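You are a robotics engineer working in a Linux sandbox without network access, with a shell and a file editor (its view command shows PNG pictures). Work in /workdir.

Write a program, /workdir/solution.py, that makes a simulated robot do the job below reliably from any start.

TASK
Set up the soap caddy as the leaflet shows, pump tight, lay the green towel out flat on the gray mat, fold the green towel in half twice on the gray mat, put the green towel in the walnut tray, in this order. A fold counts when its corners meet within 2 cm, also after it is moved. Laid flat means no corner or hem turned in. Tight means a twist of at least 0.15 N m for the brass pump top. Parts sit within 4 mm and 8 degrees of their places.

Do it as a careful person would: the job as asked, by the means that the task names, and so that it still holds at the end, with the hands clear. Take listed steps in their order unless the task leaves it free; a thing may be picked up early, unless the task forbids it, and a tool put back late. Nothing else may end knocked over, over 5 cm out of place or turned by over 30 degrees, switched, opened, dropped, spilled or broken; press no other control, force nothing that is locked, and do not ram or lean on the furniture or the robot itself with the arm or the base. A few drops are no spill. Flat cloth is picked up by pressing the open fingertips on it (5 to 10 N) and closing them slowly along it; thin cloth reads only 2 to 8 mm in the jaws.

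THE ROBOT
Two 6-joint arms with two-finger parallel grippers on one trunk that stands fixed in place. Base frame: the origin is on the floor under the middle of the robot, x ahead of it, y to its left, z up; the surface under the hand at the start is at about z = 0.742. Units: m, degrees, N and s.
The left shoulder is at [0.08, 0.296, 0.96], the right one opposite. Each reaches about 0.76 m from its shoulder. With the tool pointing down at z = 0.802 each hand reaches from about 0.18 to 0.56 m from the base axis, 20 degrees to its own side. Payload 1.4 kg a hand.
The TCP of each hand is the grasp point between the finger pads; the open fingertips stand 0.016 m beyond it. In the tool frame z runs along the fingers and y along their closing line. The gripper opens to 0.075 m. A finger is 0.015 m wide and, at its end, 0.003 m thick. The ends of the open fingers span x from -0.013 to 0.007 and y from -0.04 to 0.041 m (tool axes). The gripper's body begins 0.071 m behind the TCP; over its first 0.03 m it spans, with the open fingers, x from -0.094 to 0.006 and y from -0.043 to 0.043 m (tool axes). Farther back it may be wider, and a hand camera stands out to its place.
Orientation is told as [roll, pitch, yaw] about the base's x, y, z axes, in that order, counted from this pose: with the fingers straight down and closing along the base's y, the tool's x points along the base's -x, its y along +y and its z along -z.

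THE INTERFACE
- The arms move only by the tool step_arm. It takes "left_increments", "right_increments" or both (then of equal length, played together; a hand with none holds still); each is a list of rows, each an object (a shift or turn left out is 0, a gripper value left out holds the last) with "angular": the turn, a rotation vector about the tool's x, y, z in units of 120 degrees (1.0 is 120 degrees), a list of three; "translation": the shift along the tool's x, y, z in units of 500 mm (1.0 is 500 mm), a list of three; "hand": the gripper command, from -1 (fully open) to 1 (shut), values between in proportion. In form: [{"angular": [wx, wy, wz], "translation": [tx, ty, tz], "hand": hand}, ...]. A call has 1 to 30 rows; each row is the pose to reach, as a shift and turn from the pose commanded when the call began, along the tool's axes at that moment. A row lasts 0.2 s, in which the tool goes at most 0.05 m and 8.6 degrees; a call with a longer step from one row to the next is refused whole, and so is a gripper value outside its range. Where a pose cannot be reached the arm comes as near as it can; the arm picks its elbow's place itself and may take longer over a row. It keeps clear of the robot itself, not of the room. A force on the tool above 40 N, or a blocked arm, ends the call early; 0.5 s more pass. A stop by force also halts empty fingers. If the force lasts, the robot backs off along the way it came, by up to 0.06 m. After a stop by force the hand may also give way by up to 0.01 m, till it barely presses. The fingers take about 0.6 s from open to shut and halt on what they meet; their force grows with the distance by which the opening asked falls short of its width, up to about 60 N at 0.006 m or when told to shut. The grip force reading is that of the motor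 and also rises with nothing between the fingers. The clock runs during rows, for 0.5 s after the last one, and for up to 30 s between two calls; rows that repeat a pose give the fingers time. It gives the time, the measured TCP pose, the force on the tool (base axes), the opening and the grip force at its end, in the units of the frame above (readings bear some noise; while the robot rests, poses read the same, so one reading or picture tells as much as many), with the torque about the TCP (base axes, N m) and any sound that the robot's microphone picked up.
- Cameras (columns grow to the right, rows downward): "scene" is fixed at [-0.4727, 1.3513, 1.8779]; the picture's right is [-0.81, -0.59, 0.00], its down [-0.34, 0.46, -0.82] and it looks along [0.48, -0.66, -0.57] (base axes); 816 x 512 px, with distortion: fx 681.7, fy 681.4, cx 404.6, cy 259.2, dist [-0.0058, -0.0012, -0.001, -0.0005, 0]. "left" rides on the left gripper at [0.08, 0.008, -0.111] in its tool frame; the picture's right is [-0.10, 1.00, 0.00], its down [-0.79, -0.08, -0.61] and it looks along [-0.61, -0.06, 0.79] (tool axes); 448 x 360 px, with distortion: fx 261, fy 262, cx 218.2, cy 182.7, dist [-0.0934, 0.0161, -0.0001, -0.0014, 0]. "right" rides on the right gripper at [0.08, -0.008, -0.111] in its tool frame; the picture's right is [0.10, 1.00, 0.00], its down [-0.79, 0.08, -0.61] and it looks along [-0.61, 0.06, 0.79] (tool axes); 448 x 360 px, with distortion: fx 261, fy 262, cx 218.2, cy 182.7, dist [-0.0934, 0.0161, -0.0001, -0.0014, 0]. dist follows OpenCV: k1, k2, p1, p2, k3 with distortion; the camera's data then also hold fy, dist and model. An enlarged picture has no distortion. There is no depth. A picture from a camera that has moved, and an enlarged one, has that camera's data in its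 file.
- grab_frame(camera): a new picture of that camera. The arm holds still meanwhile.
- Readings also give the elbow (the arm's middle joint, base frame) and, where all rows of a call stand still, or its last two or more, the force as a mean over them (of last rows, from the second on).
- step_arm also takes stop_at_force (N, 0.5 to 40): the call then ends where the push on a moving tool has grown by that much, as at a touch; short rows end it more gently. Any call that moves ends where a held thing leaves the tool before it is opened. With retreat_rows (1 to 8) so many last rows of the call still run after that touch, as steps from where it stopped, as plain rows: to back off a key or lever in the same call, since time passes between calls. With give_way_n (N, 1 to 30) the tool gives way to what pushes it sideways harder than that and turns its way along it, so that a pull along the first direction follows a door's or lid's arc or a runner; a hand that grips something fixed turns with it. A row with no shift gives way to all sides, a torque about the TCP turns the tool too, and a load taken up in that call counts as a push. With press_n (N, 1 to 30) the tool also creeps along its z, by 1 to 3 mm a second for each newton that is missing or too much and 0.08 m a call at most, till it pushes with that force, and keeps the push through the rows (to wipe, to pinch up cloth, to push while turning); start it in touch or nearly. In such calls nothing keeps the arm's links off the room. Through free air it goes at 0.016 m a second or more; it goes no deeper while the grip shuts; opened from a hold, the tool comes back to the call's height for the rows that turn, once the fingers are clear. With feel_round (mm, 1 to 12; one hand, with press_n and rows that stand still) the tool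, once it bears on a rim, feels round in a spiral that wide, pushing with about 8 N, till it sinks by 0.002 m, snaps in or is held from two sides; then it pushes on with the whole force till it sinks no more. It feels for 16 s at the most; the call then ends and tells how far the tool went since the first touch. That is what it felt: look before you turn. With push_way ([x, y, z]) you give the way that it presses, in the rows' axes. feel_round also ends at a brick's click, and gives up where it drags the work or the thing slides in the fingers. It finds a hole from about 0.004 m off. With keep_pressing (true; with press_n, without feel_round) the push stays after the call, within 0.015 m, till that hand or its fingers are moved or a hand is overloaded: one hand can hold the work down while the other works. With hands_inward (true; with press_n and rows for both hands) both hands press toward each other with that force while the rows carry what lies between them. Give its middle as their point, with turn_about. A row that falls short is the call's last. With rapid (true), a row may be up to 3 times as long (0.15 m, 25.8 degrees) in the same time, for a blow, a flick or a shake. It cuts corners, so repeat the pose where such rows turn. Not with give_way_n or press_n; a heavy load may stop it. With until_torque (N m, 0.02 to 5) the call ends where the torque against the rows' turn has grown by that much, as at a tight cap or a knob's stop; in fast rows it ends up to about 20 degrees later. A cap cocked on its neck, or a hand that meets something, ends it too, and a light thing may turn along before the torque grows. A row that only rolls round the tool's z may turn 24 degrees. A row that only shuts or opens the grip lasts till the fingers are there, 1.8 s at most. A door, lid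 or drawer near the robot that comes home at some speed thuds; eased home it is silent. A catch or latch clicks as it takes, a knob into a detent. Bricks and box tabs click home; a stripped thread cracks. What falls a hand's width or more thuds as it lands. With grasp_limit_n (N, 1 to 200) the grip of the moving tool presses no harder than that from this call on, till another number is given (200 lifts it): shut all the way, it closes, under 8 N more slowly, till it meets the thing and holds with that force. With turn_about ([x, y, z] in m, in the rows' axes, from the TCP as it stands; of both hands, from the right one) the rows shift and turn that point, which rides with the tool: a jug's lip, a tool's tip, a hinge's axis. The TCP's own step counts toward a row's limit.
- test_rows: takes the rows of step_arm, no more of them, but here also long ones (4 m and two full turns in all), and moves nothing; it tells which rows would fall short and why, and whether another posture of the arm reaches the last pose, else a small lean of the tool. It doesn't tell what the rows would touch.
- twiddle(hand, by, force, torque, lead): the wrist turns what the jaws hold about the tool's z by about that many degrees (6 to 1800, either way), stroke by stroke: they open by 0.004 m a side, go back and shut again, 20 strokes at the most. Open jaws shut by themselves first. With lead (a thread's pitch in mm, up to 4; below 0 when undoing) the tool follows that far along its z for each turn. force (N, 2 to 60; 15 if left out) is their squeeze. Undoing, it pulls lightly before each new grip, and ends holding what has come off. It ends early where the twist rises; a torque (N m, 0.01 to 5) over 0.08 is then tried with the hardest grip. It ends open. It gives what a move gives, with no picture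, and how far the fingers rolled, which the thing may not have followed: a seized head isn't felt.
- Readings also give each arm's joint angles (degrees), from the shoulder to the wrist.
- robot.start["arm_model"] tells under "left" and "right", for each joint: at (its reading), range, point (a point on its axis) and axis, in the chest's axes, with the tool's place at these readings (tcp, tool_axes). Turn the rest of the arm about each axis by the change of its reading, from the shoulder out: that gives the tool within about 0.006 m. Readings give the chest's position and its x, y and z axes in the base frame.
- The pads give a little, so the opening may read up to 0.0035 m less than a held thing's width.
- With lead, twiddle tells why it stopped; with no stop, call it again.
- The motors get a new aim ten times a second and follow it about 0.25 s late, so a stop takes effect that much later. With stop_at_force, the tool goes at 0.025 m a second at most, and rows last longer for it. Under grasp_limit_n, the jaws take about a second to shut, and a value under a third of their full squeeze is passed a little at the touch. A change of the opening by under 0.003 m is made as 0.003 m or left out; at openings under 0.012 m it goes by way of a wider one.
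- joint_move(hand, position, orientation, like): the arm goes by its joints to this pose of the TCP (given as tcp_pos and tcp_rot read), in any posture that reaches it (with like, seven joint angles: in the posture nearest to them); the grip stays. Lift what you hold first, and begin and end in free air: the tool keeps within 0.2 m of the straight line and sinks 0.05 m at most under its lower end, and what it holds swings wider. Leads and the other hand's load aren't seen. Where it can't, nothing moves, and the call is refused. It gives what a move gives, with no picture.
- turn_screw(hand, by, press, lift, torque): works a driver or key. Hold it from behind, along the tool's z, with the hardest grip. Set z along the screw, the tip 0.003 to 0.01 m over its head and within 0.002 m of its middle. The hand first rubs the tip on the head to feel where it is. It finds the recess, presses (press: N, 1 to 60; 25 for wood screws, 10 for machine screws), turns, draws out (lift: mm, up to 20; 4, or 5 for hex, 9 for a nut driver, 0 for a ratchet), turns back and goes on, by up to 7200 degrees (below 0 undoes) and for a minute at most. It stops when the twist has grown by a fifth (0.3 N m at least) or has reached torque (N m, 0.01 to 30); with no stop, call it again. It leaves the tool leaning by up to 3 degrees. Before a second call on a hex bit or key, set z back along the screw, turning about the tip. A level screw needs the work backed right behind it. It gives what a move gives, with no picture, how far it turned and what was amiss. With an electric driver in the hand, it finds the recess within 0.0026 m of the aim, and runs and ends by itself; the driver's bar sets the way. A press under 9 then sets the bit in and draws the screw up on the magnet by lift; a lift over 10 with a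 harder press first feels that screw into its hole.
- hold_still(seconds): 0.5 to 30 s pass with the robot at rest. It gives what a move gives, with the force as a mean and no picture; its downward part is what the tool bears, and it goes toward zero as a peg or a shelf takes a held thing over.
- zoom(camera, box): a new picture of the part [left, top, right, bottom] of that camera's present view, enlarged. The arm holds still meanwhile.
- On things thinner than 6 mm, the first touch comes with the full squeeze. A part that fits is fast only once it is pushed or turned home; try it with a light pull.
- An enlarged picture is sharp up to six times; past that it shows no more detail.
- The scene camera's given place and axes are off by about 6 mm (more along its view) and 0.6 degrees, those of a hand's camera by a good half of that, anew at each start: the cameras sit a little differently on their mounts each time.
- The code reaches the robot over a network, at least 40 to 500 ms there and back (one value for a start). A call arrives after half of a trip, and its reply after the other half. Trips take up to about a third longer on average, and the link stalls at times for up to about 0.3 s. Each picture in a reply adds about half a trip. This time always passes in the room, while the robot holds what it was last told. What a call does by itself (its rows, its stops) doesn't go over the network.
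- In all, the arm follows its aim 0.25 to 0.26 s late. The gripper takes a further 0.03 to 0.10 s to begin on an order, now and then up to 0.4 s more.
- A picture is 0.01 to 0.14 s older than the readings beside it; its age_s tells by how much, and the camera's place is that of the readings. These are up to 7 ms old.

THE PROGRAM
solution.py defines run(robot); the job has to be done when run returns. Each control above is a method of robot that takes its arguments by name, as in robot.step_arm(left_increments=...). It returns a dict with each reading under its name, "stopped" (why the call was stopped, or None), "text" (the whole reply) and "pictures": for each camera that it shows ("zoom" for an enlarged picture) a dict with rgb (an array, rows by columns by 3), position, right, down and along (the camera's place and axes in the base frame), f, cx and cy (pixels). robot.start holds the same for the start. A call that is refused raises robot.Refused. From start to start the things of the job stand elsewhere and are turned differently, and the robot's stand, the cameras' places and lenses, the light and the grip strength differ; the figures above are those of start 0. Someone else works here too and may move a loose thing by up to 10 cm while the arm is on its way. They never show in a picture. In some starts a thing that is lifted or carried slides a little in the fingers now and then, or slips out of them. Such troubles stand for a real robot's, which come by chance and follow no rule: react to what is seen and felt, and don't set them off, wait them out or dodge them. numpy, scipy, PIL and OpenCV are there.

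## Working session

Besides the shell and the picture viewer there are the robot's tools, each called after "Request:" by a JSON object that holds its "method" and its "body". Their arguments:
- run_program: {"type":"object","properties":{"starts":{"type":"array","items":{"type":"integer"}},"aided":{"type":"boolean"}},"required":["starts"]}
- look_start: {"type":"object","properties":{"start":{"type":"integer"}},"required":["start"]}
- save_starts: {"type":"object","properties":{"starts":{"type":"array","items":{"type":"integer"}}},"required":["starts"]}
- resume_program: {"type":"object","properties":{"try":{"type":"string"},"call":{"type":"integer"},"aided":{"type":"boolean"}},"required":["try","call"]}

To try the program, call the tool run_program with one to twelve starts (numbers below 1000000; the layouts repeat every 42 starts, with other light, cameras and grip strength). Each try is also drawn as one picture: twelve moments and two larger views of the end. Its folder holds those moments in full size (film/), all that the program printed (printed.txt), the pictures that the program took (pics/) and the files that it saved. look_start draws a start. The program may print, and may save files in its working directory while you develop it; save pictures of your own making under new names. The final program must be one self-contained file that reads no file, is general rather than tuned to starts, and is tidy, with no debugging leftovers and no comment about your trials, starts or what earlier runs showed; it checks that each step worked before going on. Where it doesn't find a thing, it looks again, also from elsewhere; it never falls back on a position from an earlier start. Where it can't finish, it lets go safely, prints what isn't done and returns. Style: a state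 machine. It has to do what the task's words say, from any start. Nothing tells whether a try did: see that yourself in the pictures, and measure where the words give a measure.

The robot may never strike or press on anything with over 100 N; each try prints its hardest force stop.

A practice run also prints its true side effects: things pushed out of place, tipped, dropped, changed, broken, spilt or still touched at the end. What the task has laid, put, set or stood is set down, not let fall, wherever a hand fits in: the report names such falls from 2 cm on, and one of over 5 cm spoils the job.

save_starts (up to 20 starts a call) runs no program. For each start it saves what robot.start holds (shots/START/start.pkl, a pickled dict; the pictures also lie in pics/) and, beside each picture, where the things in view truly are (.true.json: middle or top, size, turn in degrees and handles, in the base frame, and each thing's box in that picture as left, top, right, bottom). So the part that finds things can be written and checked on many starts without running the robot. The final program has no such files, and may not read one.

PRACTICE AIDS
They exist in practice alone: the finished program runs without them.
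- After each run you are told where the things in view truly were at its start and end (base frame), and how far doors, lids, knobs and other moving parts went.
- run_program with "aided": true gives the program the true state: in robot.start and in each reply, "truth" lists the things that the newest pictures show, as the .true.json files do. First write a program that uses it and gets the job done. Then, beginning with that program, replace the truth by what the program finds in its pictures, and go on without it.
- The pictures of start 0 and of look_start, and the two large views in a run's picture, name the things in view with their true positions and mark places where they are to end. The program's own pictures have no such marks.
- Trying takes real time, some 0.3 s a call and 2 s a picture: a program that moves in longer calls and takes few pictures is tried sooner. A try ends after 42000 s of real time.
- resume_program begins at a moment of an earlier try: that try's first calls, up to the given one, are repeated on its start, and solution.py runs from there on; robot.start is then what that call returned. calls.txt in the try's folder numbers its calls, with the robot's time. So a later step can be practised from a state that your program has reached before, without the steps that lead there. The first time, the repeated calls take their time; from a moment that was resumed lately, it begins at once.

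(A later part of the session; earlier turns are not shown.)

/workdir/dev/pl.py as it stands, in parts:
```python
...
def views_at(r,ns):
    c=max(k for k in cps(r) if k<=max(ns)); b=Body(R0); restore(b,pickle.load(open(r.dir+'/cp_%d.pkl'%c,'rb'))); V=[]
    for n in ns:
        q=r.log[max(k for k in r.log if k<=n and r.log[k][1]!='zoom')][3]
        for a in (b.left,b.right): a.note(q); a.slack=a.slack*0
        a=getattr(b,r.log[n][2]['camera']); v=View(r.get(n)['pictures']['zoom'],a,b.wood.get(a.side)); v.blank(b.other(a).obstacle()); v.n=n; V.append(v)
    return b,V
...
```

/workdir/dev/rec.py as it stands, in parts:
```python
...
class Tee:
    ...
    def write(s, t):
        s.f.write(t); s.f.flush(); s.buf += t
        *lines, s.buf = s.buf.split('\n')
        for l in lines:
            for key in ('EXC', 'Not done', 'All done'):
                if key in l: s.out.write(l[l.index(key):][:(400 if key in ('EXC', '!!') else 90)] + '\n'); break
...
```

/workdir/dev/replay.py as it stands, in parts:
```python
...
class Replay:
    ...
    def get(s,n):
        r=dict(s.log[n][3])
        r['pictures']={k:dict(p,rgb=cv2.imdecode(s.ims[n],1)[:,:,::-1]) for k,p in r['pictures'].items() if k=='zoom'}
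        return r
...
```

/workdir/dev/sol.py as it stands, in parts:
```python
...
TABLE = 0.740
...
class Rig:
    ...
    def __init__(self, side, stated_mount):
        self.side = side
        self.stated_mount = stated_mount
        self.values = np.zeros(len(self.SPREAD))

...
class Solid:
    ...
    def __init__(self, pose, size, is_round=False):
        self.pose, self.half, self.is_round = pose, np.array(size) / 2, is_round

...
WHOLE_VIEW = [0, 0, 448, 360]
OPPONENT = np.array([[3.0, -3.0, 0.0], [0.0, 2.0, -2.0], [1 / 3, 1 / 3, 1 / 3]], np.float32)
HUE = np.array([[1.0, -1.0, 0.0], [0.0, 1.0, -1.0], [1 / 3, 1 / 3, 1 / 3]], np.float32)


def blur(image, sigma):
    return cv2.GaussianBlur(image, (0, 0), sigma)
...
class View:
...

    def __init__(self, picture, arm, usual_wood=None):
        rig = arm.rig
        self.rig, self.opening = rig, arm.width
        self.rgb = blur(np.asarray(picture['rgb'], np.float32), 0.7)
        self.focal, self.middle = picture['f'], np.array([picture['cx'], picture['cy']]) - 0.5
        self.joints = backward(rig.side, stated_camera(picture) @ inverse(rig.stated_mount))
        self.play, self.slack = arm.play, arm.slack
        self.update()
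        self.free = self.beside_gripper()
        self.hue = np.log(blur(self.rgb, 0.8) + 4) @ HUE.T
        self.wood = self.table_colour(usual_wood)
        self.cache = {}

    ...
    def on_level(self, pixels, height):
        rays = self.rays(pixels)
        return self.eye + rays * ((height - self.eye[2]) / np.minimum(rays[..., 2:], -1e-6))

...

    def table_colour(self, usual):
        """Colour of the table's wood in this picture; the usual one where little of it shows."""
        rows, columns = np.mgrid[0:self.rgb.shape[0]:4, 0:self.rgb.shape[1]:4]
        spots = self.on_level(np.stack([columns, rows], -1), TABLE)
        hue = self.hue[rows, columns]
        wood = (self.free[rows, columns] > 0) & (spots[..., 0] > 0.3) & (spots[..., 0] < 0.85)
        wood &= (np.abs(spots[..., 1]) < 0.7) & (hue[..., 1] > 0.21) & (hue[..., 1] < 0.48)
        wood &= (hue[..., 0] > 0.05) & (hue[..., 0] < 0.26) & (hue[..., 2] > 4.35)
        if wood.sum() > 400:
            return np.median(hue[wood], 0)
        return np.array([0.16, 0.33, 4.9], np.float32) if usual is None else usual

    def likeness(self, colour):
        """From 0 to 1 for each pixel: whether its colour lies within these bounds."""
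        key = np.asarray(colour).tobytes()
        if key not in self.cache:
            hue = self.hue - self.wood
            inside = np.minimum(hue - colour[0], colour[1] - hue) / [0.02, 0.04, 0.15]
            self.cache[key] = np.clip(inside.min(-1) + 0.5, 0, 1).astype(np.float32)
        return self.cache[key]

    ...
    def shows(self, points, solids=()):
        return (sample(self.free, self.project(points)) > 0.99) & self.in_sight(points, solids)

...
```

```bash
cd /workdir/dev; cat src/40_motion.py src/50_scout.py
```

```text
# ---------------------------------------------------------------- moving

FRICTION = np.array([0.24, 0.6, 0.56, 0.28, 0.34, 0.27]) * DEG
JOINT_COST = np.array([1.3, 1.3, 1.1, 0.9, 0.9, 0.8])
TABLE_SLAB = Solid(shift([0.5, 0, TABLE - 0.5]), (2, 3, 1))
OVER_THE_TABLE = Solid(shift([0.7, 0, 0.345]), (1, 2, 1))
FULL_SQUEEZE = 200
LINE_OF_SIGHT = unit(np.array([0.0, -0.36, 1.0]))


class Arm:
    """One arm: its latest readings, what it holds, and its calibrated kinematics.

    Joint angles are in the motors' terms, poses are true ones. The wind is how far the command
    leads each joint to overcome its friction; the slack is what the last picture showed to be off.
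    """

    def __init__(self, side, start):
        self.side, self.way = side, 1 if side == 'left' else -1
        self.play, self.wind, self.slack = np.zeros((3, 6))
        self.opening = OPEN
        self.held, self.grasp = None, None
        self.note(start)
        self.rig = Rig(side, inverse(forward(side, self.joints)) @ stated_camera(start['pictures'][side]))

    def note(self, reply):
        roll, pitch, yaw = np.array(reply[f'{self.side}_tcp_rot']) * DEG
        pose = shift(reply[f'{self.side}_tcp_pos']) @ turn('z', yaw) @ turn('y', pitch) @ turn('x', roll)
        self.joints = backward(self.side, pose @ turn('y', np.pi))
        self.width = reply[f'{self.side}_grip_width']
        self.carry_along()

    def carry_along(self):
        if self.held:
            self.held.pose = self.pose() @ self.grasp

    def frames(self, joints):
        return link_frames(self.side, joints + self.rig.error(joints, self.play) + self.slack)

    def pose(self, joints=None):
        return tool_pose(self.frames(self.joints if joints is None else joints))

    def solve(self, poses):
        joints = true = backward(self.side, poses) - self.slack
        for _ in range(3):
            joints = true - self.rig.error(np.maximum(joints, JOINT_LOW - JOINT_RESERVE), self.play)
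        return joints

    def outward(self, place):
        """The direction from the arm's base to a place."""
        return bearing(place - ARM_BASE[self.side])

    def balls(self, joints):
        """The arm and the hand's body as balls: centres and radii. The camera is the last."""
        frames = self.frames(joints)
        sets = [(frames[link], np.array(balls)) for link, balls in ARM_BALLS.items()]
        sets.append((tool_pose(frames), HAND_BALLS))
        return (np.concatenate([apply(frame, balls[:, :3]) for frame, balls in sets], -2),
                np.concatenate([balls[:, 3] for _, balls in sets]))

    def obstacle(self, joints=None):
        joints = self.joints if joints is None else joints
        centres, radii = self.balls(joints)
        fingers = apply(self.pose(joints), finger_points(self.width)[::4])
        return Balls(np.vstack([centres, fingers]), np.concatenate([radii, np.full(len(fingers), 0.008)]))

    def room(self, joints, obstacles, points):
        """Clearance of the arm and of these points of the tool frame, for each set of joint angles."""
        centres, radii = self.balls(joints)
        links = len(radii) - len(HAND_BALLS)
        to_itself = (norm(centres[..., :links, :] - centres[..., -1:, :]) - radii[:links] - radii[-1]).min(-1)
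        moving = len(ARM_BALLS[1])
        body = np.minimum(to_itself, gap(centres[..., moving:, :], radii[moving:], obstacles)) - 0.004
        return np.minimum(body, gap(apply(self.pose(joints), points), 0.0, obstacles))

    def tool_points(self):
        """The fingers and what they hold, as points of the tool frame."""
        load = [solid.skin() for solid in self.held.solids(self.grasp)] if self.held else []
        return np.vstack([finger_points(self.width)] + load)

    def commands(self, path):
        """The joint angles to command along a path, from the present ones on, and the winds there."""
        path = np.vstack([self.joints, path])
        winds = [self.wind]
        for step in np.diff(path, axis=0):
            winds.append(np.clip(winds[-1] + 5 * step, -FRICTION, FRICTION))
        return path + winds, np.array(winds)


def hand_yaw(arm):
    return bearing(arm.pose()[:3, 1]) - np.pi / 2


def joint_line(first, second):
    count = int(np.abs(second - first).max() / (1.5 * DEG)) + 1
    return np.linspace(first, second, count + 1)[1:]


def resample(values, stations, wanted):
    return np.stack([np.interp(wanted, stations, column) for column in np.transpose(values)], -1)


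def as_row(step, opening):
    return {'translation': (step[:3, 3] / 0.5).tolist(),
            'angular': (Rotation.from_matrix(step[:3, :3]).as_rotvec() / (120 * DEG)).tolist(),
            'hand': float(np.clip(1 - 2 * opening / OPEN, -1, 1))}


class Body:
    """The robot with what it knows of the room: moves that keep clear of things, and pictures."""

    def __init__(self, robot):
        self.robot = robot
        self.left, self.right = Arm('left', robot.start), Arm('right', robot.start)
        self.things = make_things()
        self.unseen = {'table': OVER_THE_TABLE, 'ahead': Solid(shift([1.02, 0, 0.88]), (1, 2, 0.3)),
                       'right': Solid(shift([0.5, -0.93, 1]), (2, 1, 2))}
        self.random = np.random.default_rng(0)
        self.wood, self.reply = {}, robot.start

    def other(self, arm):
        return self.left if arm is self.right else self.right

    def solids(self, *but):
        return others(self.things.values(), *but)

    def furniture(self):
        return [TABLE_SLAB, *ROBOT_BODY, *self.unseen.values()]

    def obstacles(self, arm, *but):
        return self.furniture() + self.solids(arm.held, *but) + [self.other(arm).obstacle()]

    def send(self, **arguments):
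        """Calls step_arm and takes in its readings; tells whether the rows ran to their end."""
        self.reply = self.robot.step_arm(**arguments)
        self.left.note(self.reply)
        self.right.note(self.reply)
        if self.left.held and 'left the tool' in (self.reply['stopped'] or ''):
            self.lose(self.left)
        return not self.reply['stopped'] and 'out of reach' not in self.reply['text']

    def drive(self, paths, pace=0.04, twist=8 * DEG, wait=0, **options):
        """Plays paths of joint angles (equally long, by arm); tells whether they ran to their end."""
        plans = {arm: arm.commands(path) for arm, path in paths.items()}
        effort = 1e-6
        for arm, (commands, _) in plans.items():
            poses = forward(arm.side, commands)
            steps = inverse(poses[:-1]) @ poses[1:]
            effort = np.maximum(effort, np.maximum(norm(steps[:, :3, 3]) / pace,
                                                   Rotation.from_matrix(steps[:, :3, :3]).magnitude() / twist))
        stations = np.concatenate([[0], np.cumsum(effort)])
        moments = np.append(np.linspace(0, stations[-1], int(np.ceil(stations[-1])) + 1), [stations[-1]] * wait)
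        for first in range(0, len(moments) - 1, 30):
            chunk, rows = moments[first:first + 31], {}
            for arm, (commands, winds) in plans.items():
                poses = forward(arm.side, resample(commands, stations, chunk))
                rows[f'{arm.side}_increments'] = [as_row(step, arm.opening) for step in inverse(poses[0]) @ poses[1:]]
                arm.wind = resample(winds, stations, chunk[-1])
                for step in np.diff(resample(commands - winds, stations, chunk), axis=0):
                    arm.play = np.clip(arm.play + step / 0.003, -1, 1)
            if not self.send(**rows, **options):
                return False
        return True

    @staticmethod
    def lose(arm):
        thing, arm.held.pose, arm.held = arm.held, None, None
        raise Setback(f'the {thing.name} slipped out of the jaws')

    def follow(self, courses, **options):
        """Moves tools through poses (equally many, by arm)."""
        paths = {arm: arm.solve(np.array(poses)) for arm, poses in courses.items()}
        for arm, path in paths.items():
            if leeway(path, JOINT_RESERVE).min() < min(0, leeway(arm.joints, JOINT_RESERVE)):
                raise Setback(f"a move lies beyond the {arm.side} arm's reach")
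        return self.drive(paths, **options)

    def glide(self, arm, *poses, **options):
        """Moves the tool in straight lines through the poses."""
        corners = [arm.pose(), *poses]
        return self.follow({arm: np.vstack([line(a, b, 0.004, 2 * DEG) for a, b in zip(corners, poses)])}, **options)

    def rise(self, arm, height=0.055):
        """Lifts the tool straight up, as far of that height as it reaches."""
        path = arm.solve(raised(arm.pose(), np.arange(0.005, height + 0.001, 0.005)))
        reachable = np.append(leeway(path, JOINT_RESERVE) >= 0, False).argmin()
        if reachable:
            self.drive({arm: path[:reachable]}, pace=0.015)

    def settle(self, arm, pose, within=0.0006, tries=3):
        """Works off what the soft joints leave of the way to a pose in free air."""
        for _ in range(tries):
            offset, vector = between(arm.pose(), pose)
            if norm(offset * [1, 1, 0.6]) < within and norm(vector) < 15 * within:
                break
            self.glide(arm, pose)

    def set_jaws(self, arms, opening, force=FULL_SQUEEZE, wait=1, **options):
        for arm in arms:
            arm.opening = opening
        return self.drive({arm: [arm.joints] for arm in arms}, wait=wait, grasp_limit_n=force, **options)

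    def waypoints(self, arm, ends):
        """Joint angles that a detour may pass: above the straight way, beside it, and anywhere near."""
        first, last = arm.pose(ends)
        midway, normal = line(first, last, 0.08, 1.0), self.random.normal
        above = [raised(pose, np.array([0.025, 0.05, 0.09, 0.14, 0.18])) for pose in [first, *midway]]
        beside = shift(normal(size=(50, 3)) * [0.08, 0.08, 0.008]) @ self.random.choice(midway, 50)
        scattered = ends.mean(0) + normal(size=(120, 6)) * [0.4, 0.4, 0.4, 0.5, 0.3, 0.7]
        return np.vstack([arm.solve(np.vstack(above + [beside] * bool(arm.held))), scattered])

    def route(self, arm, goal, margin):
        """A clear path of joint angles to the goal, or None. What is held stays low, and upright if it is."""
        obstacles, points = self.obstacles(arm), arm.tool_points()
        ends = np.array([arm.joints, goal])
        end_poses, end_room = arm.pose(ends), arm.room(ends, obstacles, points)
        upright = arm.held and (end_poses @ arm.grasp)[:, 2, 2].min() > 0.95

        def allowed(joints):
            poses = arm.pose(joints)
            needed = (end_room + 0.2 * cdist(poses[:, :3, 3], end_poses[:, :3, 3])).min(-1) - 0.002
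            good = arm.room(joints, obstacles, points) >= np.minimum(margin, needed)
            if arm.held:
                good &= poses[:, 2, 3] < end_poses[:, 2, 3].max() + 0.2
            return good & ((poses @ arm.grasp)[:, 2, 2] > 0.92) if upright else good

        if end_room[1] < -0.005:
            return None
        if allowed(joint_line(*ends)).all():
            return joint_line(*ends)
        stops = self.waypoints(arm, ends)
        stops = np.vstack([ends, stops[(leeway(stops) > 3 * DEG) & allowed(stops)][:55]])
        costs = cdist(stops * JOINT_COST, stops * JOINT_COST) + 0.1
        if arm.held:
            costs += 12 * np.maximum(arm.pose(stops)[:, 2, 3] - end_poses[:, 2, 3].max(), 0)
        for share in (0.5, 0.25, 0.75):
            i, j = np.nonzero(np.triu(np.isfinite(costs), 1))
            barred = ~allowed(stops[i] + share * (stops[j] - stops[i]))
            costs[i[barred], j[barred]] = costs[j[barred], i[barred]] = np.inf
        for _ in range(250):
            distances, previous = dijkstra(costs, indices=1, return_predecessors=True)
            if not np.isfinite(distances[0]):
                break
            here, legs = 0, []
            while here != 1:
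                legs.append(joint_line(stops[here], stops[previous[here]]))
                if not allowed(legs[-1]).all():
                    costs[here, previous[here]] = costs[previous[here], here] = np.inf
                    break
                here = previous[here]
            else:
                return np.vstack(legs)
        return None

    def travel(self, arm, pose, margin=0.018, **options):
        """Takes the tool to a pose on a path that keeps clear of everything known."""
        arm.slack = np.zeros(6)
        goal = arm.solve(pose)
        routes = (self.route(arm, goal, share * margin) for share in (1, 0.7, 0.5) if leeway(goal, JOINT_RESERVE) > 0)
        path = next((route for route in routes if route is not None), None)
        if path is None:
            raise Setback(f'no clear way for the {arm.side} arm')
        if not self.drive({arm: path}, **options):
            raise Setback(f'the {arm.side} arm was stopped on its way')

    def posture(self, arm, swing, reach, height, tilt, twist=0):
        """A pose given about the arm's own base, in degrees; swing and twist count away from the other arm."""
        way = arm.way * DEG
        place = ARM_BASE[arm.side] * [1, 1, 0] + reach * heading(swing * way) + height * UP
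        return hand_pose(place, (swing + twist) * way, tilt * DEG)

    def park(self, arm):
        self.travel(arm, self.posture(arm, -3, 0.26, 0.99, 10))

    def picture(self, arm, target=None, width=None):
        """A view from the hand's camera: the whole one, or enlarged to that width around a target."""
        box = WHOLE_VIEW
        if target is not None:
            local = apply(inverse(arm.pose() @ arm.rig.mount()), target)
            size = np.array(WHOLE_VIEW[2:])
            half = size / 2 * np.clip(260 * width / norm(local) / size[1], 0.25, 1)
            middle = np.clip(size / 2 + 255 * local[:2] / local[2], half, size - half)
            box = np.concatenate([middle - half, middle + half]).round().astype(int).tolist()
        picture = self.robot.zoom(camera=arm.side, box=box)['pictures']['zoom']
        view = View(picture, arm, self.wood.get(arm.side))
        view.blank(self.other(arm).obstacle())
        self.wood[arm.side] = view.wood
        return view

    def aim(self, arm, target, distance, unlike=(), slant=0.0, subject=None, insistence=1.5):
        """Brings the camera to look at a target, from near the given slant and unlike the given views."""
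        yaw, tilt, lean, span = grid(np.arange(-180, 180, 15) * DEG, np.arange(-35, 66, 10) * DEG,
                                     np.array([-20, 0, 20]) * DEG, distance * np.array([0.85, 1, 1.2, 1.5]))
        cameras = hand_pose(np.zeros(3), yaw, tilt, lean) @ arm.rig.mount()
        rays = cameras[:, :3, :3] @ LINE_OF_SIGHT
        eyes = target - rays * span[:, None]
        poses = hand_pose(eyes - cameras[:, :3, 3], yaw, tilt, lean)
        joints = arm.solve(poses)
        cost = 0.4 * norm((joints - arm.joints) * JOINT_COST) + 2.5 * np.abs(np.log(span / distance))
        cost += insistence * (np.arccos(-rays[:, 2]) - slant) ** 2
        for view in unlike:
            cost += 2 * np.exp(-(norm(rays - unit(target - view.eye)) / 0.45) ** 2)
        order = np.argsort(cost)
        obstacles, points = self.obstacles(arm), arm.tool_points()[::3]
        screens = [solid for solid in self.solids(subject) + ROBOT_BODY if solid.distance(target) > 0.015]
        for batch in np.array_split(order[leeway(joints[order]) > 4 * DEG], 8):
            for k in batch[arm.room(joints[batch], obstacles, points) > 0.025]:
                if not any(solid.hides(eyes[k], target, 0.008) for solid in screens):
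                    return self.travel(arm, poses[k])
        raise Setback(f'no place for the {arm.side} camera to look from')


# ---------------------------------------------------------------- finding things

RINGS = ((0.2, 0.98, 0), (0.3, 1.04, 12), (0.35, 1.09, 30))
SWINGS = {'left': ((-40, 15, 70), (55, 20, -20), (-25, 5, 35)), 'right': ((-40, 5), (5, -25, -55), (-50, -15))}
PARTS = ('bottle', 'candle', 'stand', 'dish', 'soap', 'pump')
ROOM_TO_THE_RIGHT = 0.59
TABLE_AREA = ((0.12, -0.75), (0.9, 0.85))
TIPPINGS = [0 * UP, *heading(np.arange(8) * np.pi / 4) * 11 * DEG, *heading(np.arange(12) * np.pi / 6) * 22 * DEG]
TILES = np.stack(grid(np.arange(0.3, 0.8, 0.15), np.arange(-0.6, 0.7, 0.15), [TABLE]), -1)


def glimpse(views, thing):
    """Finds a large thing roughly, in single pictures of an arm that is not calibrated yet."""
    tries = []
    for view in views:
        middles = TILES[norm(TILES - view.on_level([224, 70], TABLE)) < 0.2]
        tries.append(scan([view], thing, middles, np.arange(0, 360, 10) * DEG, ROBOT_BODY))
    thing.pose, score = ranked(tries)[0]
    if score < 0.35:
        raise Setback(f'the {thing.name} was not found')


class Scout:
    """Finds the things with the hands' cameras, and calibrates the arms on them."""

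    def __init__(self, body):
        self.body, self.things = body, body.things
        self.scenery = list(body.things.values())

    def sweep(self, arm):
        """Views of all of the table on the arm's side."""
        views = []
        for ring, swings in zip(RINGS, SWINGS[arm.side]):
            for swing in swings:
                self.body.travel(arm, self.body.posture(arm, swing, *ring))
                views.append(self.body.picture(arm))
        return views

    def circle(self, arm, thing, distances, slant, width=None):
        """Views of a thing from different sides."""
        views, target = [], thing.centre()
        for distance in distances:
            self.body.aim(arm, target, distance, views, slant, thing)
            views.append(self.body.picture(arm, *((target, width) if width else ())))
        return views

    def find(self, views, thing, tumbled=False):
        """Sets the pose of a thing from these views, or clears it; gives the evidence."""
        solids = self.body.solids(thing) + ROBOT_BODY
        stand, caddy, bottle = (self.things[name] for name in ('stand', 'caddy', 'bottle'))
        if np.ptp(thing.points) > 0.15:
            tries = [scan(views, thing, TILES, np.arange(-28, 29, 7) * DEG, solids)]
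        else:
            tries = [seek(views, thing, self.scenery, TABLE_AREA, TABLE, tumbled)]
        if tumbled and thing.name in PARTS and caddy.pose is not None:
            area = caddy.pose[:2, 3] + [[-0.09], [0.09]]
            tries.append(seek(views, thing, self.scenery, area, TABLE + CADDY_HEIGHT, tumbled))
        holders = (stand, STAND_HEIGHT), (bottle, THREAD_START), (bottle, THREAD_END)
        for holder, height in holders if thing.name == 'pump' else ():
            if holder.pose is not None:
                poses = holder.pose @ shift(height * UP) @ turn('z', np.arange(0, 360, 10) * DEG)
                tries.append(best_pose(views, thing, poses, solids, 0.03, 0.003))
        pose, score = ranked(tries)[0]
        thing.pose = pose if score > 0.15 else None
        return score

    def survey_left(self):
        """Calibrates the left arm on the caddy and finds what stands around it."""
        arm, caddy = self.body.left, self.things['caddy']
        self.body.park(self.body.right)
        views = self.sweep(arm)
        glimpse(views[:6], caddy)
        views += self.circle(arm, caddy, [0.3, 0.22] * 4, 25 * DEG)
        calibrate(arm.rig, views, [caddy], [caddy])
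        for name in ('leaflet', 'mat'):
            self.find(views[:9], self.things[name])
        for name in PARTS:
            self.find(views, self.things[name])
        loose = {thing: usual_freedom(thing) for thing in self.scenery if thing.pose is not None}
        Fit(views, loose, (), self.scenery, [arm.rig]).run((6, 3, 2))
        del self.body.unseen['table']
        if self.things['leaflet'].pose is not None:
            del self.body.unseen['ahead']

    def survey_right(self):
        """Calibrates the right arm on the tray and on what the left arm has seen: the mat and the caddy."""
        body, mat, tray = self.body, self.things['mat'], self.things['tray']
        body.unseen['table'] = OVER_THE_TABLE
        body.park(body.left)
        views = self.sweep(body.right)
        glimpse(views[:4], tray)
        views += self.circle(body.right, tray, [0.32, 0.25] * 3, 25 * DEG)
        calibrate(body.right.rig, views, [mat, tray], [tray])
        views += self.circle(body.right, mat, [0.42, 0.3] * 3, 25 * DEG)
        Fit(views, {tray: ON_TABLE}, [mat, self.things['caddy']], self.scenery, [body.right.rig]).run((10, 6, 3, 2))
        body.unseen['right'] = Solid(shift([0.5, mat.pose[1, 3] - ROOM_TO_THE_RIGHT - 0.5, 1]), (2, 1, 2))
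        del body.unseen['table']

    def find_spout(self, views, span=180):
        pump = self.things['pump']
        spout = Thing('spout', pump.colour, pump.pieces[3:5], [])
        poses = pump.pose @ turn('z', np.arange(-span, span + 1, 4) * DEG)
        lowest = apply(poses, spout.points)[..., 2].min(1)
        poses = poses[lowest >= min(TABLE - 0.003, lowest.max())]
        pose, score = best_pose(views, spout, poses, self.body.solids(pump) + pump.solids()[:2], 0, 1)
        if score > 0.2:
            pump.pose = pose

    def find_wick(self, arm, views):
        """Turns the candle's pose over if the end that shows best belies it: only the top has the wick."""
        candle, views = self.things['candle'], list(views)
        for _ in range(4):
            facing = [unit(view.eye - candle.centre()) @ candle.pose[:3, 2] for view in views]
            best = np.abs(facing).argmax()
            if abs(facing[best]) > 0.5:
                break
            self.body.aim(arm, candle.centre(), 0.21, views[2:], 55 * DEG, candle)
            views.append(self.body.picture(arm, candle.centre(), 0.14))
        end = apply(candle.pose, ball(0.003) * np.linspace(0, 1, 8)[:, None, None] + 2 * candle.middle * (facing[best] > 0))
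        redness = sample(views[best].hue[..., 0], views[best].project(end))
        print(' wick', facing[best], np.median(redness) - redness.min())  # DEV
        if (np.median(redness) - redness.min() > 0.14) != (facing[best] > 0):
            candle.pose = candle.pose @ shift(2 * candle.middle) @ turn('x', np.pi)

    def refit(self, views, thing, pose, freedom, reaches):
        """Fits a thing in these views, starting from a pose; gives its new pose and the evidence."""
        before, thing.pose = thing.pose, pose
        caddy = self.things['caddy']
        anchors = [caddy] if thing.base else []
        Fit(views, {thing: freedom}, anchors, self.scenery, known_cameras=len(views) == 1).run(reaches)
        if thing.name == 'pump' and thing is not self.body.left.held:
            self.find_spout(views)
        pose, thing.pose = thing.pose, before
        return pose, evidence(views, thing, pose, self.body.solids(thing))[0]

    def confirm(self, views, thing):
        """Fits a thing anew, from two views on also tipped; tells whether it is still about where it was."""
        solids = self.body.solids(thing)
        shifted = best_pose(views, thing, [thing.pose], solids, 0.006, 0.001)[0]
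        pose, score = self.refit(views, thing, shifted, usual_freedom(thing), (6, 3, 2))
        print('confirm', thing.name, round(score, 2), end=' ')  # DEV
        if len(views) > 1:
            poses = [nudged(thing.pose, rise * UP, tip) for tip in TIPPINGS for rise in (0, 0.005, 0.01)]
            start = pose if score > 0.6 else best_pose(views, thing, poses, solids, 0.012, 0.002)[0]
            tipped, better = self.refit(views, thing, start, ANY_WAY, (10, 6, 3, 2))
            print(round(better, 2), np.concatenate(between(pose, tipped))[2:5] * 1e3, end=' ')  # DEV
            is_propped = gap(apply(tipped, thing.points), 0.0, solids) < 0.006
            if better > score + 0.07 and (is_propped or norm(between(pose, tipped)[1]) < 3 * DEG or thing.name == 'pump'):
                pose, score = tipped, better
        print(np.concatenate(between(thing.pose, pose))[[0, 1, 2, 5]] * 1e3)  # DEV
        if score >= 0.3:
            thing.pose = pose
        return score >= 0.3

    def is_gone(self, views, thing):
        """Whether these views show the thing's place, and show it empty."""
        solids = self.body.solids(thing) + ROBOT_BODY
        shown = [view for view in views if norm(view.eye - thing.centre()) < 0.45
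                 and view.share_of(thing, solids) > 0.6]
        return bool(shown) and best_pose(shown, thing, [thing.pose], solids, 0.004, 0.001)[1] < 0.25

    def search(self, arm, thing, views):
        """Finds a thing that is not where it was: in these views, else from higher up, else all over the table."""
        self.body.unseen['table'] = OVER_THE_TABLE
        last = np.append((arm.pose() if thing.pose is None else thing.pose)[:2, 3], TABLE + 0.03)
        thing.pose, views = None, list(views)
        self.follow_bases()
        for distance in (0.3, 0.36):
            self.body.aim(arm, last, distance, views[-1:])
            views.append(self.body.picture(arm))
        if self.find(views, thing, tumbled=True) < 0.4:
            views += self.sweep(arm)
            if self.find(views, thing, tumbled=True) < 0.2:
                raise Setback(f'the {thing.name} was not found')
        self.follow_bases()
        del self.body.unseen['table']

    def follow_bases(self):
        for thing in self.scenery:
            if thing.base:
                thing.pose = None if thing.base.pose is None else thing.base.pose @ thing.pose_on_base

    def refresh_caddy(self, views):
        """Fits the caddy anew, which the work on it may have shifted, and takes its parts along."""
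        caddy = self.things['caddy']
        before = caddy.pose  # DEV
        Fit(views, {caddy: STEADY}, (), self.scenery).run((8, 4, 2))
        print('caddy', round(evidence(views, caddy, caddy.pose, self.body.solids(caddy))[0], 2), np.concatenate(between(before, caddy.pose))[[0, 1, 5]] * 1e3, end=' ')  # DEV
        self.follow_bases()

    def doubtful_parts(self, arm):
        """The names of the seated parts that a look at the whole caddy does not bear out."""
        views = self.circle(arm, self.things['caddy'], (0.27, 0.27), 25 * DEG, 0.24)
        self.refresh_caddy(views)
        scores = {name: best_pose(views, part, [part.pose], self.body.solids(part), 0.002, 0.001)[1]
                  for name, part in self.things.items() if part.base}
        print('check', {name: round(score, 2) for name, score in scores.items()})  # DEV
        return [name for name, score in scores.items() if score < 0.3]

    def inspect(self, arm, thing):
        """Looks closely at a part from two sides, and checks that what stands around it is still there."""
        views = []
        self.follow_bases()
        for _ in range(4):
            if thing.pose is None:
                self.search(arm, thing, views)
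            views, closer = [], []
            for _ in range(2):
                self.body.aim(arm, thing.centre(), 0.21, views, 20 * DEG, thing)
                views.append(self.body.picture(arm))
                closer.append(self.body.picture(arm, thing.centre(), 0.14))
            around = [self.things[name] for name in ('caddy',) + PARTS if name != thing.name]
            gone = [other for other in around if not other.base and (other.pose is None or self.is_gone(views, other))]
            for lost in gone:
                print('lost', lost.name)  # DEV
                self.search(arm, lost, views)
            if thing.base:
                self.refresh_caddy(views + closer)
            if self.confirm(closer, thing):
                return self.find_wick(arm, closer) if thing.name == 'candle' else None
            print('lost', thing.name)  # DEV
            thing.base = None
            self.search(arm, thing, views)
        raise Setback(f'the {thing.name} could not be made out')
```

```bash
cd /workdir/dev; cat build.py mk.sh t_job.py t_towel.py; cat x.py | head -80; cat g10.py; cat pl.py
```

```text
import glob,sys
# build.py [dev_tail.py] : concatenates the modules (and the recorder with a dev entry point)
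s=''.join(open(f).read() for f in sorted(glob.glob('/workdir/dev/src/*.py')))
open('/workdir/dev/sol.py','w').write(s)
if len(sys.argv)>1 and sys.argv[1]!='lib':
    if sys.argv[1]=='final': s=''.join(l for l in s.splitlines(True) if not l.rstrip().endswith('# DEV'))
    else: s+=open('/workdir/dev/rec.py').read()+open(sys.argv[1]).read()
    open('/workdir/solution.py','w').write(s.rstrip()+'\n')
cd /workdir/dev; cat x.py $1 > /tmp/t.py; python build.py /tmp/t.py; python -m py_compile ../solution.py
def main(rec):
    Job(rec).run()
def main(rec):
    j=Job(rec); j.scout.survey_left(); j.run('find the tray')
def own(rec): return np.array(true_of(rec,'towel')['own_corners'])
def tell(rec,tag=''):
    g=true_of(rec,'towel')
    if g: print('!!',rec.n,tag,str((own(rec)*1e3).astype(int).tolist()).replace(', ',','),g.get('lies_open'),g.get('top_z'))
def scene(rec,at,w=.5,tag=''):
    p=pickle.load(open('/workdir/shots/%d/start.pkl'%(int(os.getcwd().split('start')[-1])%42),'rb'))['pictures']['scene']
    l=apply(inverse(stated_camera(p)),np.array(at,float)); u=np.array([p['cx'],p['cy']])+p['f']*l[:2]/l[2]; h=p['f']*w/l[2]/2
    rec.zoom(camera='scene',box=[int(v) for v in (u[0]-1.24*h,u[1]-h,u[0]+1.24*h,u[1]+h)])
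_pinit=Patch.__init__
def _logged_patch(s,views,*a,**k):
    _pinit(s,views,*a,**k)
    if not os.getcwd().startswith('/workdir/runs'): return
    W=[v.shows(s.chart.points)*1. for v in views]
    im=sum(sample(v.rgb,v.project(s.chart.points))*w[...,None] for v,w in zip(views,W))/np.maximum(sum(W),1)[...,None]
    im=np.clip(im[:,:,::-1]*1.3,0,255).astype(np.uint8).copy()
    for P,c in ((s.outline,(255,255,0)),(s.unsure,(0,0,255))):
        u=np.round(s.chart.cells(P)).astype(int)[::3]; im[u[:,1],u[:,0]]=c
    im=im.transpose(1,0,2)[::-1,::-1]; im=im[100:300,70:330].copy() if len(im)>300 else np.pad(cv2.resize(im,(200,200)),((0,0),(30,30),(0,0))); cv2.putText(im,str(views[-1].n),(2,12),0,.45,(0,255,255),1)
    cv2.imwrite('patch_%04d.png'%views[-1].n,im)
Patch.__init__=_logged_patch
Job.TOWEL_TRIES=18
def note(s,tag,level=0):
    rec=s.body.robot; g=true_of(rec,'towel'); t=''
    if g:
        c=own(rec); t=str(((c-s.centre())*1e3).astype(int).tolist()).replace(' ','')+' %.2f'%g['lies_open']
        if tag.startswith('look f1'): t=str(((c[[0,1]]-c[[3,2]])*np.sign(c[0,2]-c[3,2])*1e3)[np.argsort(-c[:2,1]),:2].round().astype(int).tolist())
        if tag.startswith(('look f2','tray')):
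            u=unit((c.mean(0)-g['centre'])*[1,1,0]); sg=np.sign(u[1]); u=heading(bearing(u)+sg*35*DEG); d=(c[np.argsort(c[:,2])]-c.mean(0))*1e3
            t='out %s far %s spread %.0f'%((d@u).round(),(d@np.cross(u,UP)*sg).round(),cdist(d[:,:2],d[:,:2]).max())
        if tag.startswith('look f0'): print(t); t='%.2f'%g['lies_open']
    print('!!' if level>1 else '--',rec.n,tag,t)
    if level==1: scene(rec,s.centre()+.08*UP,.5)

def peek(s,v,corner,ways,layers,outer,upper):
    print('!!',v.n,'peek %s/%.0f'%((outer*1e3).round(),norm(outer-upper)*1e3))
    pickle.dump((v.n,v.camera,v.focal,v.middle,corner,*ways,own(s.body.robot),layers),open('peek.pkl','ab'))
from pl import *
r=Replay('063_start229'); ns=[k for k in r.ims if 193<k<=203]; b,V=views_at(r,ns); T=[]
for v in V:
    im=v.rgb[...,::-1].clip(0,255).astype(np.uint8).copy(); g=np.uint8((v.likeness(GREEN)>.5)&(v.free>0))
    cv2.drawContours(im,cv2.findContours(g,cv2.RETR_LIST,cv2.CHAIN_APPROX_NONE)[0],-1,(0,0,255),1); T.append(cv2.resize(im,(400,320)))
    print(v.n,v.rig.side,np.round(v.wood*100),np.round(np.median((v.hue-v.wood)[g>0],0)*100),v.rgb.shape)
sheet(T[-4:],4)
v=V[-1]; m=np.array([.264,.319,.746]); print(v.eye*1e3,v.project(m),[ (i,s.pose[:3,3]*1e3) for i,s in enumerate(b.solids(b.things['tray'])+ROBOT_BODY) if s.hides(v.eye,m[None])[0]])
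from replay import *
def cps(r): return sorted(int(f.split('_')[-1][:-4]) for f in glob.glob(r.dir+'/cp_*.pkl'))
class R0: start=pickle.load(open('/workdir/shots/0/start.pkl','rb'))
def views_at(r,ns):
    c=max(k for k in cps(r) if k<=max(ns)); b=Body(R0); restore(b,pickle.load(open(r.dir+'/cp_%d.pkl'%c,'rb'))); V=[]
    for n in ns:
        q=r.log[max(k for k in r.log if k<=n and r.log[k][1]!='zoom')][3]
        for a in (b.left,b.right): a.note(q); a.slack=a.slack*0
        a=getattr(b,r.log[n][2]['camera']); v=View(r.get(n)['pictures']['zoom'],a,b.wood.get(a.side)); v.blank(b.other(a).obstacle()); v.n=n; V.append(v)
    return b,V
def look_at(run,n,layers=1):
    r=Replay(run); c=max(k for k in cps(r) if k<n); b,V=views_at(r,[k for k in r.ims if c<k<=n]); p=Hands(b).patch(V,b.things['mat'].pose[:3,3],layers); p.b=b
    p.true=np.array(next(t for k in range(n,0,-1) for t in r.log[k][3].get('truth') or [] if 'towel' in t['name'])['own_corners']); return p
```

```bash
cd /workdir/dev; cp -r src src_063; python - <<'E'
import re
def sub(f,a,b):
    s=open(f).read(); assert s.count(a)==1,(f,a,s.count(a)); open(f,'w').write(s.replace(a,b))
f='src/30_vision.py'
sub(f,"def __init__(self, picture, arm, usual_wood=None):","def __init__(self, picture, arm, earlier_woods):")
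sub(f,"self.wood = self.table_colour(usual_wood)","self.wood = self.table_colour(earlier_woods)")
s=open(f).read()
a=s.index("    def table_colour"); b=s.index("    def likeness")
s=s[:a]+'''    def table_colour(self, earlier):
        """Colour of the table's wood in this picture; that of the earlier pictures where little of it shows."""
        usual, spread = (np.median(earlier, 0), (0.08, 0.11, 0.5)) if len(earlier) > 4 else ANY_WOOD
        rows, columns = np.mgrid[0:self.rgb.shape[0]:4, 0:self.rgb.shape[1]:4]
        spots = self.on_level(np.stack([columns, rows], -1), TABLE)
        hue = self.hue[rows, columns]
        wood = (self.free[rows, columns] > 0) & (spots[..., 0] > 0.3) & (spots[..., 0] < 0.85)
        wood &= (np.abs(spots[..., 1]) < 0.7) & (np.abs(hue - usual) < spread).all(-1)
        return np.median(hue[wood], 0) if wood.sum() > 400 else usual

'''+s[b:]
open(f,'w').write(s)
sub(f,"[1 / 3, 1 / 3, 1 / 3]], np.float32)\n\n\ndef blur","[1 / 3, 1 / 3, 1 / 3]], np.float32)\nANY_WOOD = np.array([(0.18, 0.36, 4.9), (0.14, 0.15, 0.65)], np.float32)\n\n\ndef blur")
f='src/40_motion.py'
sub(f,"self.wood, self.reply = {}, robot.start","self.woods, self.reply = {'left': [], 'right': []}, robot.start")
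sub(f,"self.wood.get(arm.side))","self.woods[arm.side])")
sub(f,"self.wood[arm.side] = view.wood","self.woods[arm.side].append(view.wood)")
E
grep -n "wood" *.py src/*.py | grep -v "^sol.py" | grep -v "^src/30" | cut -c1-170 | head -20; cat rec.py | head -60; cat g11.py; cat replay.py | head -50
```

```text
c6.py:16:    v=View(r['pictures']['zoom'],a,b.wood['left']); c1=v.camera
col.py:17:        w=np.median(V,0); S['wood abs'].append(w)
g10.py:6:    print(v.n,v.rig.side,np.round(v.wood*100),np.round(np.median((v.hue-v.wood)[g>0],0)*100),v.rgb.shape)
g11.py:4:    r=Replay(d.split('/')[-1]); c=cps(r); c0=min(k for k in c if 'right' in pickle.load(open(d+'/cp_%d.pkl'%k,'rb'))['wood'])
g11.py:8:        W.append([int(d.split('start')[1]),*np.median(sample(v.hue,v.project(P)),0)*100,*v.wood*100])
pl.py:9:        a=getattr(b,r.log[n][2]['camera']); v=View(r.get(n)['pictures']['zoom'],a,b.wood.get(a.side)); v.blank(b.other(a).obstacle()); v.n=n; V.append(v)
rec.py:51:    d = dict(things={n: t.pose for n, t in body.things.items()}, wood=body.wood, unseen={k: plain(v) for k, v in body.unseen.items()}, extra=extra, n=body.robot
rec.py:57:    body.wood = d['wood']; body.unseen = {k: Solid(*v[1:]) for k, v in d['unseen'].items()}
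sol_024.py:345:    The colour is told against the table's wood (log red/green, log green/blue, log brightness),
sol_024.py:497:    def __init__(self, picture, arm, usual_wood=None):
sol_024.py:508:        self.wood = self.table_colour(usual_wood)
sol_024.py:554:        """Colour of the table's wood in this picture; the usual one where little of it shows."""
sol_024.py:558:        wood = (self.free[rows, columns] > 0) & (spots[..., 0] > 0.3) & (spots[..., 0] < 0.85)
sol_024.py:559:        wood &= (np.abs(spots[..., 1]) < 0.7) & (hue[..., 1] > 0.21) & (hue[..., 1] < 0.48)
sol_024.py:560:        wood &= (hue[..., 0] > 0.05) & (hue[..., 0] < 0.26) & (hue[..., 2] > 4.35)
sol_024.py:561:        if wood.sum() > 400:
sol_024.py:562:            return np.median(hue[wood], 0)
sol_024.py:569:            hue = self.hue - self.wood
sol_024.py:1049:        self.wood = {}
sol_024.py:1187:        view = View(picture, arm, self.wood.get(arm.side))

# ======================================================= development only
import pickle, time, traceback, sys, os
np.set_printoptions(precision=1, suppress=True, linewidth=200)
class Rec:
    """Logs every call; pictures are in pics/ by call number."""
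    def __init__(s, robot, first=0):
        s.robot, s.start, s.n, s.truth, s.clock = robot, robot.start, first, {}, 0
        s.f = open('log.pkl', 'wb') if type(robot).__name__ != 'Replay' else None
        s.keep('start', {}, robot.start)
    def keep(s, name, kw, r):
        for t in r.get('truth') or []: s.truth[t['name']] = t
        s.clock = r.get('clock', s.clock)
        if s.f:
            q = dict(r); q['pictures'] = {k: {a: b for a, b in p.items() if a != 'rgb'} for k, p in (r.get('pictures') or {}).items()}
            pickle.dump((s.n, name, kw, q), s.f); s.f.flush()
            if name == 'zoom':
                with open('ims.pkl', 'ab') as f:
                    pickle.dump((s.n, cv2.imencode('.jpg', np.asarray(r['pictures']['zoom']['rgb'], np.uint8)[:, :, ::-1], [cv2.IMWRITE_JPEG_QUALITY, 96, cv2.IMWRITE_JPEG_SAMPLING_FACTOR, cv2.IMWRITE_JPEG_SAMPLING_FACTOR_444])[1]), f)
    def __getattr__(s, name):
        if name.startswith('__'): raise AttributeError(name)
        if name == 'Refused': return s.robot.Refused
        def call(**kw):
            s.n += 1
            r = getattr(s.robot, name)(**kw)
            s.keep(name, kw, r)
            if name != 'zoom':
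                x = [l for l in r['text'].split('\n') if not l.startswith(('left_', 'right_', 'chest', 'clock')) and ' joints allow' not in l]
                if x: print(f'   [{s.n}]', ' | '.join(x)[:230])
            return r
        return call
def true_of(rec, name):
    return next((t for n, t in rec.truth.items() if n.endswith({'pump': 'top'}.get(name, name))), None)
def show_things(body, names=None):
    for t in body.things.values():
        g = true_of(body.robot, t.name)
        if names and t.name not in names: continue
        if t.pose is None: print(t.name, None, end='; ')
        elif g: print(t.name, (t.centre() - g.get('centre', g.get('top'))) * 1e3, round(wrap(bearing(t.pose[:3, 0]) / DEG - g['yaw'], 90), 1), end='; ')
    print()
_picture = Body.picture
def _logged_picture(s, arm, *a, **k):
    v = _picture(s, arm, *a, **k); v.n = s.robot.n
    if not s.robot.f: s.robot.robot.views[v.n] = v
    return v
Body.picture = _logged_picture
def plain(o):
    if type(o).__name__ in ('Solid',): return ('Solid', o.pose, o.half * 2, o.is_round)
    return o
def checkpoint(body, label, **extra):
    d = dict(things={n: t.pose for n, t in body.things.items()}, wood=body.wood, unseen={k: plain(v) for k, v in body.unseen.items()}, extra=extra, n=body.robot.n,
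             arms={a.side: dict(play=a.play, wind=a.wind, slack=a.slack, opening=a.opening, joints=a.joints, width=a.width, grasp=a.grasp, held=a.held and a.held.name, values=a.rig.values, mount=a.rig.stated_mount) for a in (body.left, body.right)})
    if body.robot.f: pickle.dump(d, open(f'cp_{body.robot.n}.pkl', 'wb'))
    print(f'== {label} call {body.robot.n} t={body.robot.clock:.0f} cpu={time.process_time():.0f}')
def restore(body, d):
    for n, p in d['things'].items(): body.things[n].pose = p
    body.wood = d['wood']; body.unseen = {k: Solid(*v[1:]) for k, v in d['unseen'].items()}
    for a in (body.left, body.right):
        e = d['arms'][a.side]
        for k in ('play', 'wind', 'slack', 'opening', 'joints', 'width', 'grasp'): setattr(a, k, e[k])
from pl import *
W=[]
for d in sorted(glob.glob('/workdir/runs/05[789]_*')+glob.glob('/workdir/runs/06[03]_*')):
    r=Replay(d.split('/')[-1]); c=cps(r); c0=min(k for k in c if 'right' in pickle.load(open(d+'/cp_%d.pkl'%k,'rb'))['wood'])
    ns=[k for k in r.ims if c0<k<=c0+4]; b,V=views_at(r,ns); m=b.things['mat'].pose[:3,3]
    for v in V:
        P=m+np.array([[x,y,0] for x in np.arange(-.1,.2,.01) for y in (-.22,.215)]+[[x,y,0] for x in (-.175,.175,.19) for y in np.arange(-.2,.1,.01)]); P=P[v.shows(P,b.solids()+ROBOT_BODY)]
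        W.append([int(d.split('start')[1]),*np.median(sample(v.hue,v.project(P)),0)*100,*v.wood*100])
W=np.array(W); print(len(W),W[:,1:].mean(0),W[:,1:].std(0)); 
for k in (1,2,3): o=np.argsort(W[:,k]); print(W[[*o[:3],*o[-3:]]].round().astype(int).tolist())
import sys,pickle,glob,os
sys.path.insert(0,'/workdir/dev')
for _f in ('/workdir/dev/sol.py','/workdir/dev/rec.py'): exec(compile(open(_f).read(),_f,'exec'))
def rundir(r): return sorted(glob.glob(f'/workdir/runs/*{r}'))[-1]
def read_log(run):
    out=[]; f=open(rundir(run)+'/log.pkl','rb')
    while True:
        try: out.append(pickle.load(f))
        except EOFError: return out
def read_ims(run):
    out={}; f=open(rundir(run)+'/ims.pkl','rb')
    while True:
        try: n,b=pickle.load(f); out[n]=b
        except Exception: return out
class End(BaseException): pass
class Replay:
    offline=True
    class Refused(Exception): pass
    def __init__(s,run,at=None):
        s.dir=rundir(run); L=read_log(run); s.log={e[0]:e for e in L}; s.start=L[0][3]; s.n=L[0][0] if at is None else at; s.views={}
        s.ims=read_ims(run)
    def get(s,n):
        r=dict(s.log[n][3])
        r['pictures']={k:dict(p,rgb=cv2.imdecode(s.ims[n],1)[:,:,::-1]) for k,p in r['pictures'].items() if k=='zoom'}
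        return r
    def __getattr__(s,name):
        if name.startswith('__'): raise AttributeError(name)
        def call(**kw):
            s.n+=1
            if s.n not in s.log: raise End()
            if name=='zoom':
                while s.log[s.n][1]!='zoom':
                    s.n+=1
                    if s.n not in s.log: raise End()
            elif s.log[s.n][1]=='zoom':
                s.n-=1; return s.get(max(k for k in s.log if k<=s.n and s.log[k][1]!='zoom'))
            return s.get(s.n)
        return call
def draw(view,things=(),k=1,text=None):
    im=cv2.resize(np.clip(view.rgb[:,:,::-1]*(.7+.3*view.free[...,None]),0,255).astype(np.uint8),None,fx=k,fy=k,interpolation=cv2.INTER_CUBIC)
    for t in things:
        if t.pose is None: continue
        P,_,_=view.outline(t,t.pose); P=P[view.shows(P,others(things,t))]
        for u in view.project(P): cv2.circle(im,tuple(np.round((u+.5)*k-.5).astype(int).tolist()),1,(0,255,0),-1)
    cv2.putText(im,str(text or getattr(view,'n','')),(3,14),0,.5,(0,255,255),1)
    return im
def sheet(ims,cols,out='/workdir/dev/a.png',scale=1):
    h=max(i.shape[0] for i in ims); w=max(i.shape[1] for i in ims); M=np.zeros((-(-len(ims)//cols)*h,cols*w,3),np.uint8)
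    for k,i in enumerate(ims): M[k//cols*h:k//cols*h+i.shape[0],k%cols*w:k%cols*w+i.shape[1]]=i
    cv2.imwrite(out,cv2.resize(M,None,fx=scale,fy=scale,interpolation=cv2.INTER_AREA))
```

```bash
cd /workdir/dev; export OMP_NUM_THREADS=1
sed -i "s/wood=body.wood,/wood=body.woods,/; s/body.wood = d\['wood'\];/body.woods = {k: (lambda w: list(w) if np.ndim(w) == 2 or not len(w) else [w] * 5)(d['wood'].get(k, [])) for k in ('left', 'right')};/" rec.py
sed -i "s/b.wood.get(a.side)/b.woods[a.side]/" pl.py
python build.py lib
cat > g12.py <<'E'
from pl import *
def old(self,usual):
    rows, columns = np.mgrid[0:self.rgb.shape[0]:4, 0:self.rgb.shape[1]:4]
    spots = self.on_level(np.stack([columns, rows], -1), TABLE)
    hue = self.hue[rows, columns]
    wood = (self.free[rows, columns] > 0) & (spots[..., 0] > 0.3) & (spots[..., 0] < 0.85)
    wood &= (np.abs(spots[..., 1]) < 0.7) & (hue[..., 1] > 0.21) & (hue[..., 1] < 0.48)
    wood &= (hue[..., 0] > 0.05) & (hue[..., 0] < 0.26) & (hue[..., 2] > 4.35)
    return np.median(hue[wood], 0) if wood.sum() > 400 else usual
for d in sorted(glob.glob('/workdir/runs/057_*')+glob.glob('/workdir/runs/063_*')):
    r=Replay(d.split('/')[-1]); H={'left':[],'right':[]}; O={'left':[np.array([.16,.33,4.9])],'right':[np.array([.16,.33,4.9])]}
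    for n in sorted(r.ims)[:130]:
        b,(v,)=views_at(r,[n]); s=v.rig.side
        H[s].append(v.table_colour(H[s])); O[s].append(old(v,O[s][-1]))
    t=d.split('start')[1]
    for s in H:
        h,o=np.array(H[s]),np.array(O[s][1:]); f=lambda x:(x*100).round().astype(int).tolist()
        t+=' | %s new dev %s old dev %s'%(f(np.median(h,0)),f(np.abs(h-np.median(h,0)).max(0)),f(np.abs(o-np.median(h,0)).max(0)))
    print(t.replace(', ',','))
E
time python g12.py
```

```text
11 | [17,29,510] new dev [2,5,33] old dev [2,4,33] | [18,32,505] new dev [2,4,16] old dev [2,2,17]
2 | [17,31,495] new dev [3,3,24] old dev [3,4,35] | [16,34,482] new dev [3,2,22] old dev [3,2,22]
21 | [15,34,499] new dev [2,3,21] old dev [2,3,21] | [20,39,489] new dev [2,2,23] old dev [2,3,22]
45 | [18,33,491] new dev [4,4,29] old dev [4,4,30] | [18,34,492] new dev [1,1,15] old dev [1,1,17]
48 | [17,31,497] new dev [2,3,22] old dev [2,3,23] | [21,32,483] new dev [2,3,20] old dev [2,3,20]
50 | [19,38,476] new dev [5,4,22] old dev [5,4,22] | [23,39,456] new dev [0,1,12] old dev [1,2,15]
51 | [17,31,490] new dev [5,3,19] old dev [5,3,19] | [13,29,500] new dev [2,2,14] old dev [2,2,13]
52 | [14,29,487] new dev [6,3,27] old dev [6,3,27] | [19,32,458] new dev [1,1,13] old dev [1,1,11]
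numpy/_core/fromnumeric.py:3860: RuntimeWarning: Mean of empty slice.
  return _methods._mean(a, axis=axis, dtype=dtype,
numpy/_core/_methods.py:144: RuntimeWarning: invalid value encountered in scalar divide
  ret = ret.dtype.type(ret / rcount)
/workdir/dev/g12.py:17: RuntimeWarning: invalid value encountered in cast
  h,o=np.array(H[s]),np.array(O[s][1:]); f=lambda x:(x*100).round().astype(int).tolist()
Traceback (most recent call last):
  File "/workdir/dev/g12.py", line 18, in <module>
    t+=' | %s new dev %s old dev %s'%(f(np.median(h,0)),f(np.abs(h-np.median(h,0)).max(0)),f(np.abs(o-np.median(h,0)).max(0)))
                                                          ~~~~~~~~~~~~~~~~~~~~~~~~~~~~^^^
ValueError: zero-size array to reduction operation maximum which has no identity

real	0m23.716s
user	0m22.729s
sys	0m0.789s
```

```bash
cd /workdir/dev; export OMP_NUM_THREADS=1
sed -i "s/\[:130\]/[:220]/; s/glob.glob('\/workdir\/runs\/057_\*')+/glob.glob('\/workdir\/runs\/057_*[5-9][4-9]')+/" g12.py; python g12.py 2>&1 | cut -c1-150
```

```text
Traceback (most recent call last):
  File "/workdir/dev/g12.py", line 13, in <module>
    b,(v,)=views_at(r,[n]); s=v.rig.side
           ~~~~~~~~^^^^^^^
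  File "/workdir/dev/pl.py", line 9, in views_at
    a=getattr(b,r.log[n][2]['camera']); v=View(r.get(n)['pictures']['zoom'],a,b.woods[a.side]); v.blank(b.other(a).obstacle()); v.n=n; V.append(v)
AttributeError: 'Body' object has no attribute 'scene'. Did you mean: 'send'?
```

```bash
cd /workdir/dev; export OMP_NUM_THREADS=1
sed -i "s/for n in sorted(r.ims)\[:220\]:/for n in [k for k in sorted(r.ims) if r.log[k][2]['camera']!='scene'][:220]:/" g12.py; python g12.py 2>&1 | cut -c1-150
```

```text
54 | [16,34,490] new dev [3,3,22] old dev [2,3,22] | [20,36,487] new dev [2,1,19] old dev [2,2,19]
64 | [14,28,481] new dev [2,3,28] old dev [3,3,27] | [15,30,475] new dev [2,2,16] old dev [2,2,15]
79 | [19,37,481] new dev [4,4,29] old dev [4,4,28] | [17,38,493] new dev [2,2,19] old dev [1,2,19]
Traceback (most recent call last):
  File "/workdir/dev/g12.py", line 13, in <module>
    b,(v,)=views_at(r,[n]); s=v.rig.side
           ~~~~~~~~^^^^^^^
  File "/workdir/dev/pl.py", line 5, in views_at
    c=max(k for k in cps(r) if k<=max(ns)); b=Body(R0); restore(b,pickle.load(open(r.dir+'/cp_%d.pkl'%c,'rb'))); V=[]
ValueError: max() iterable argument is empty
```

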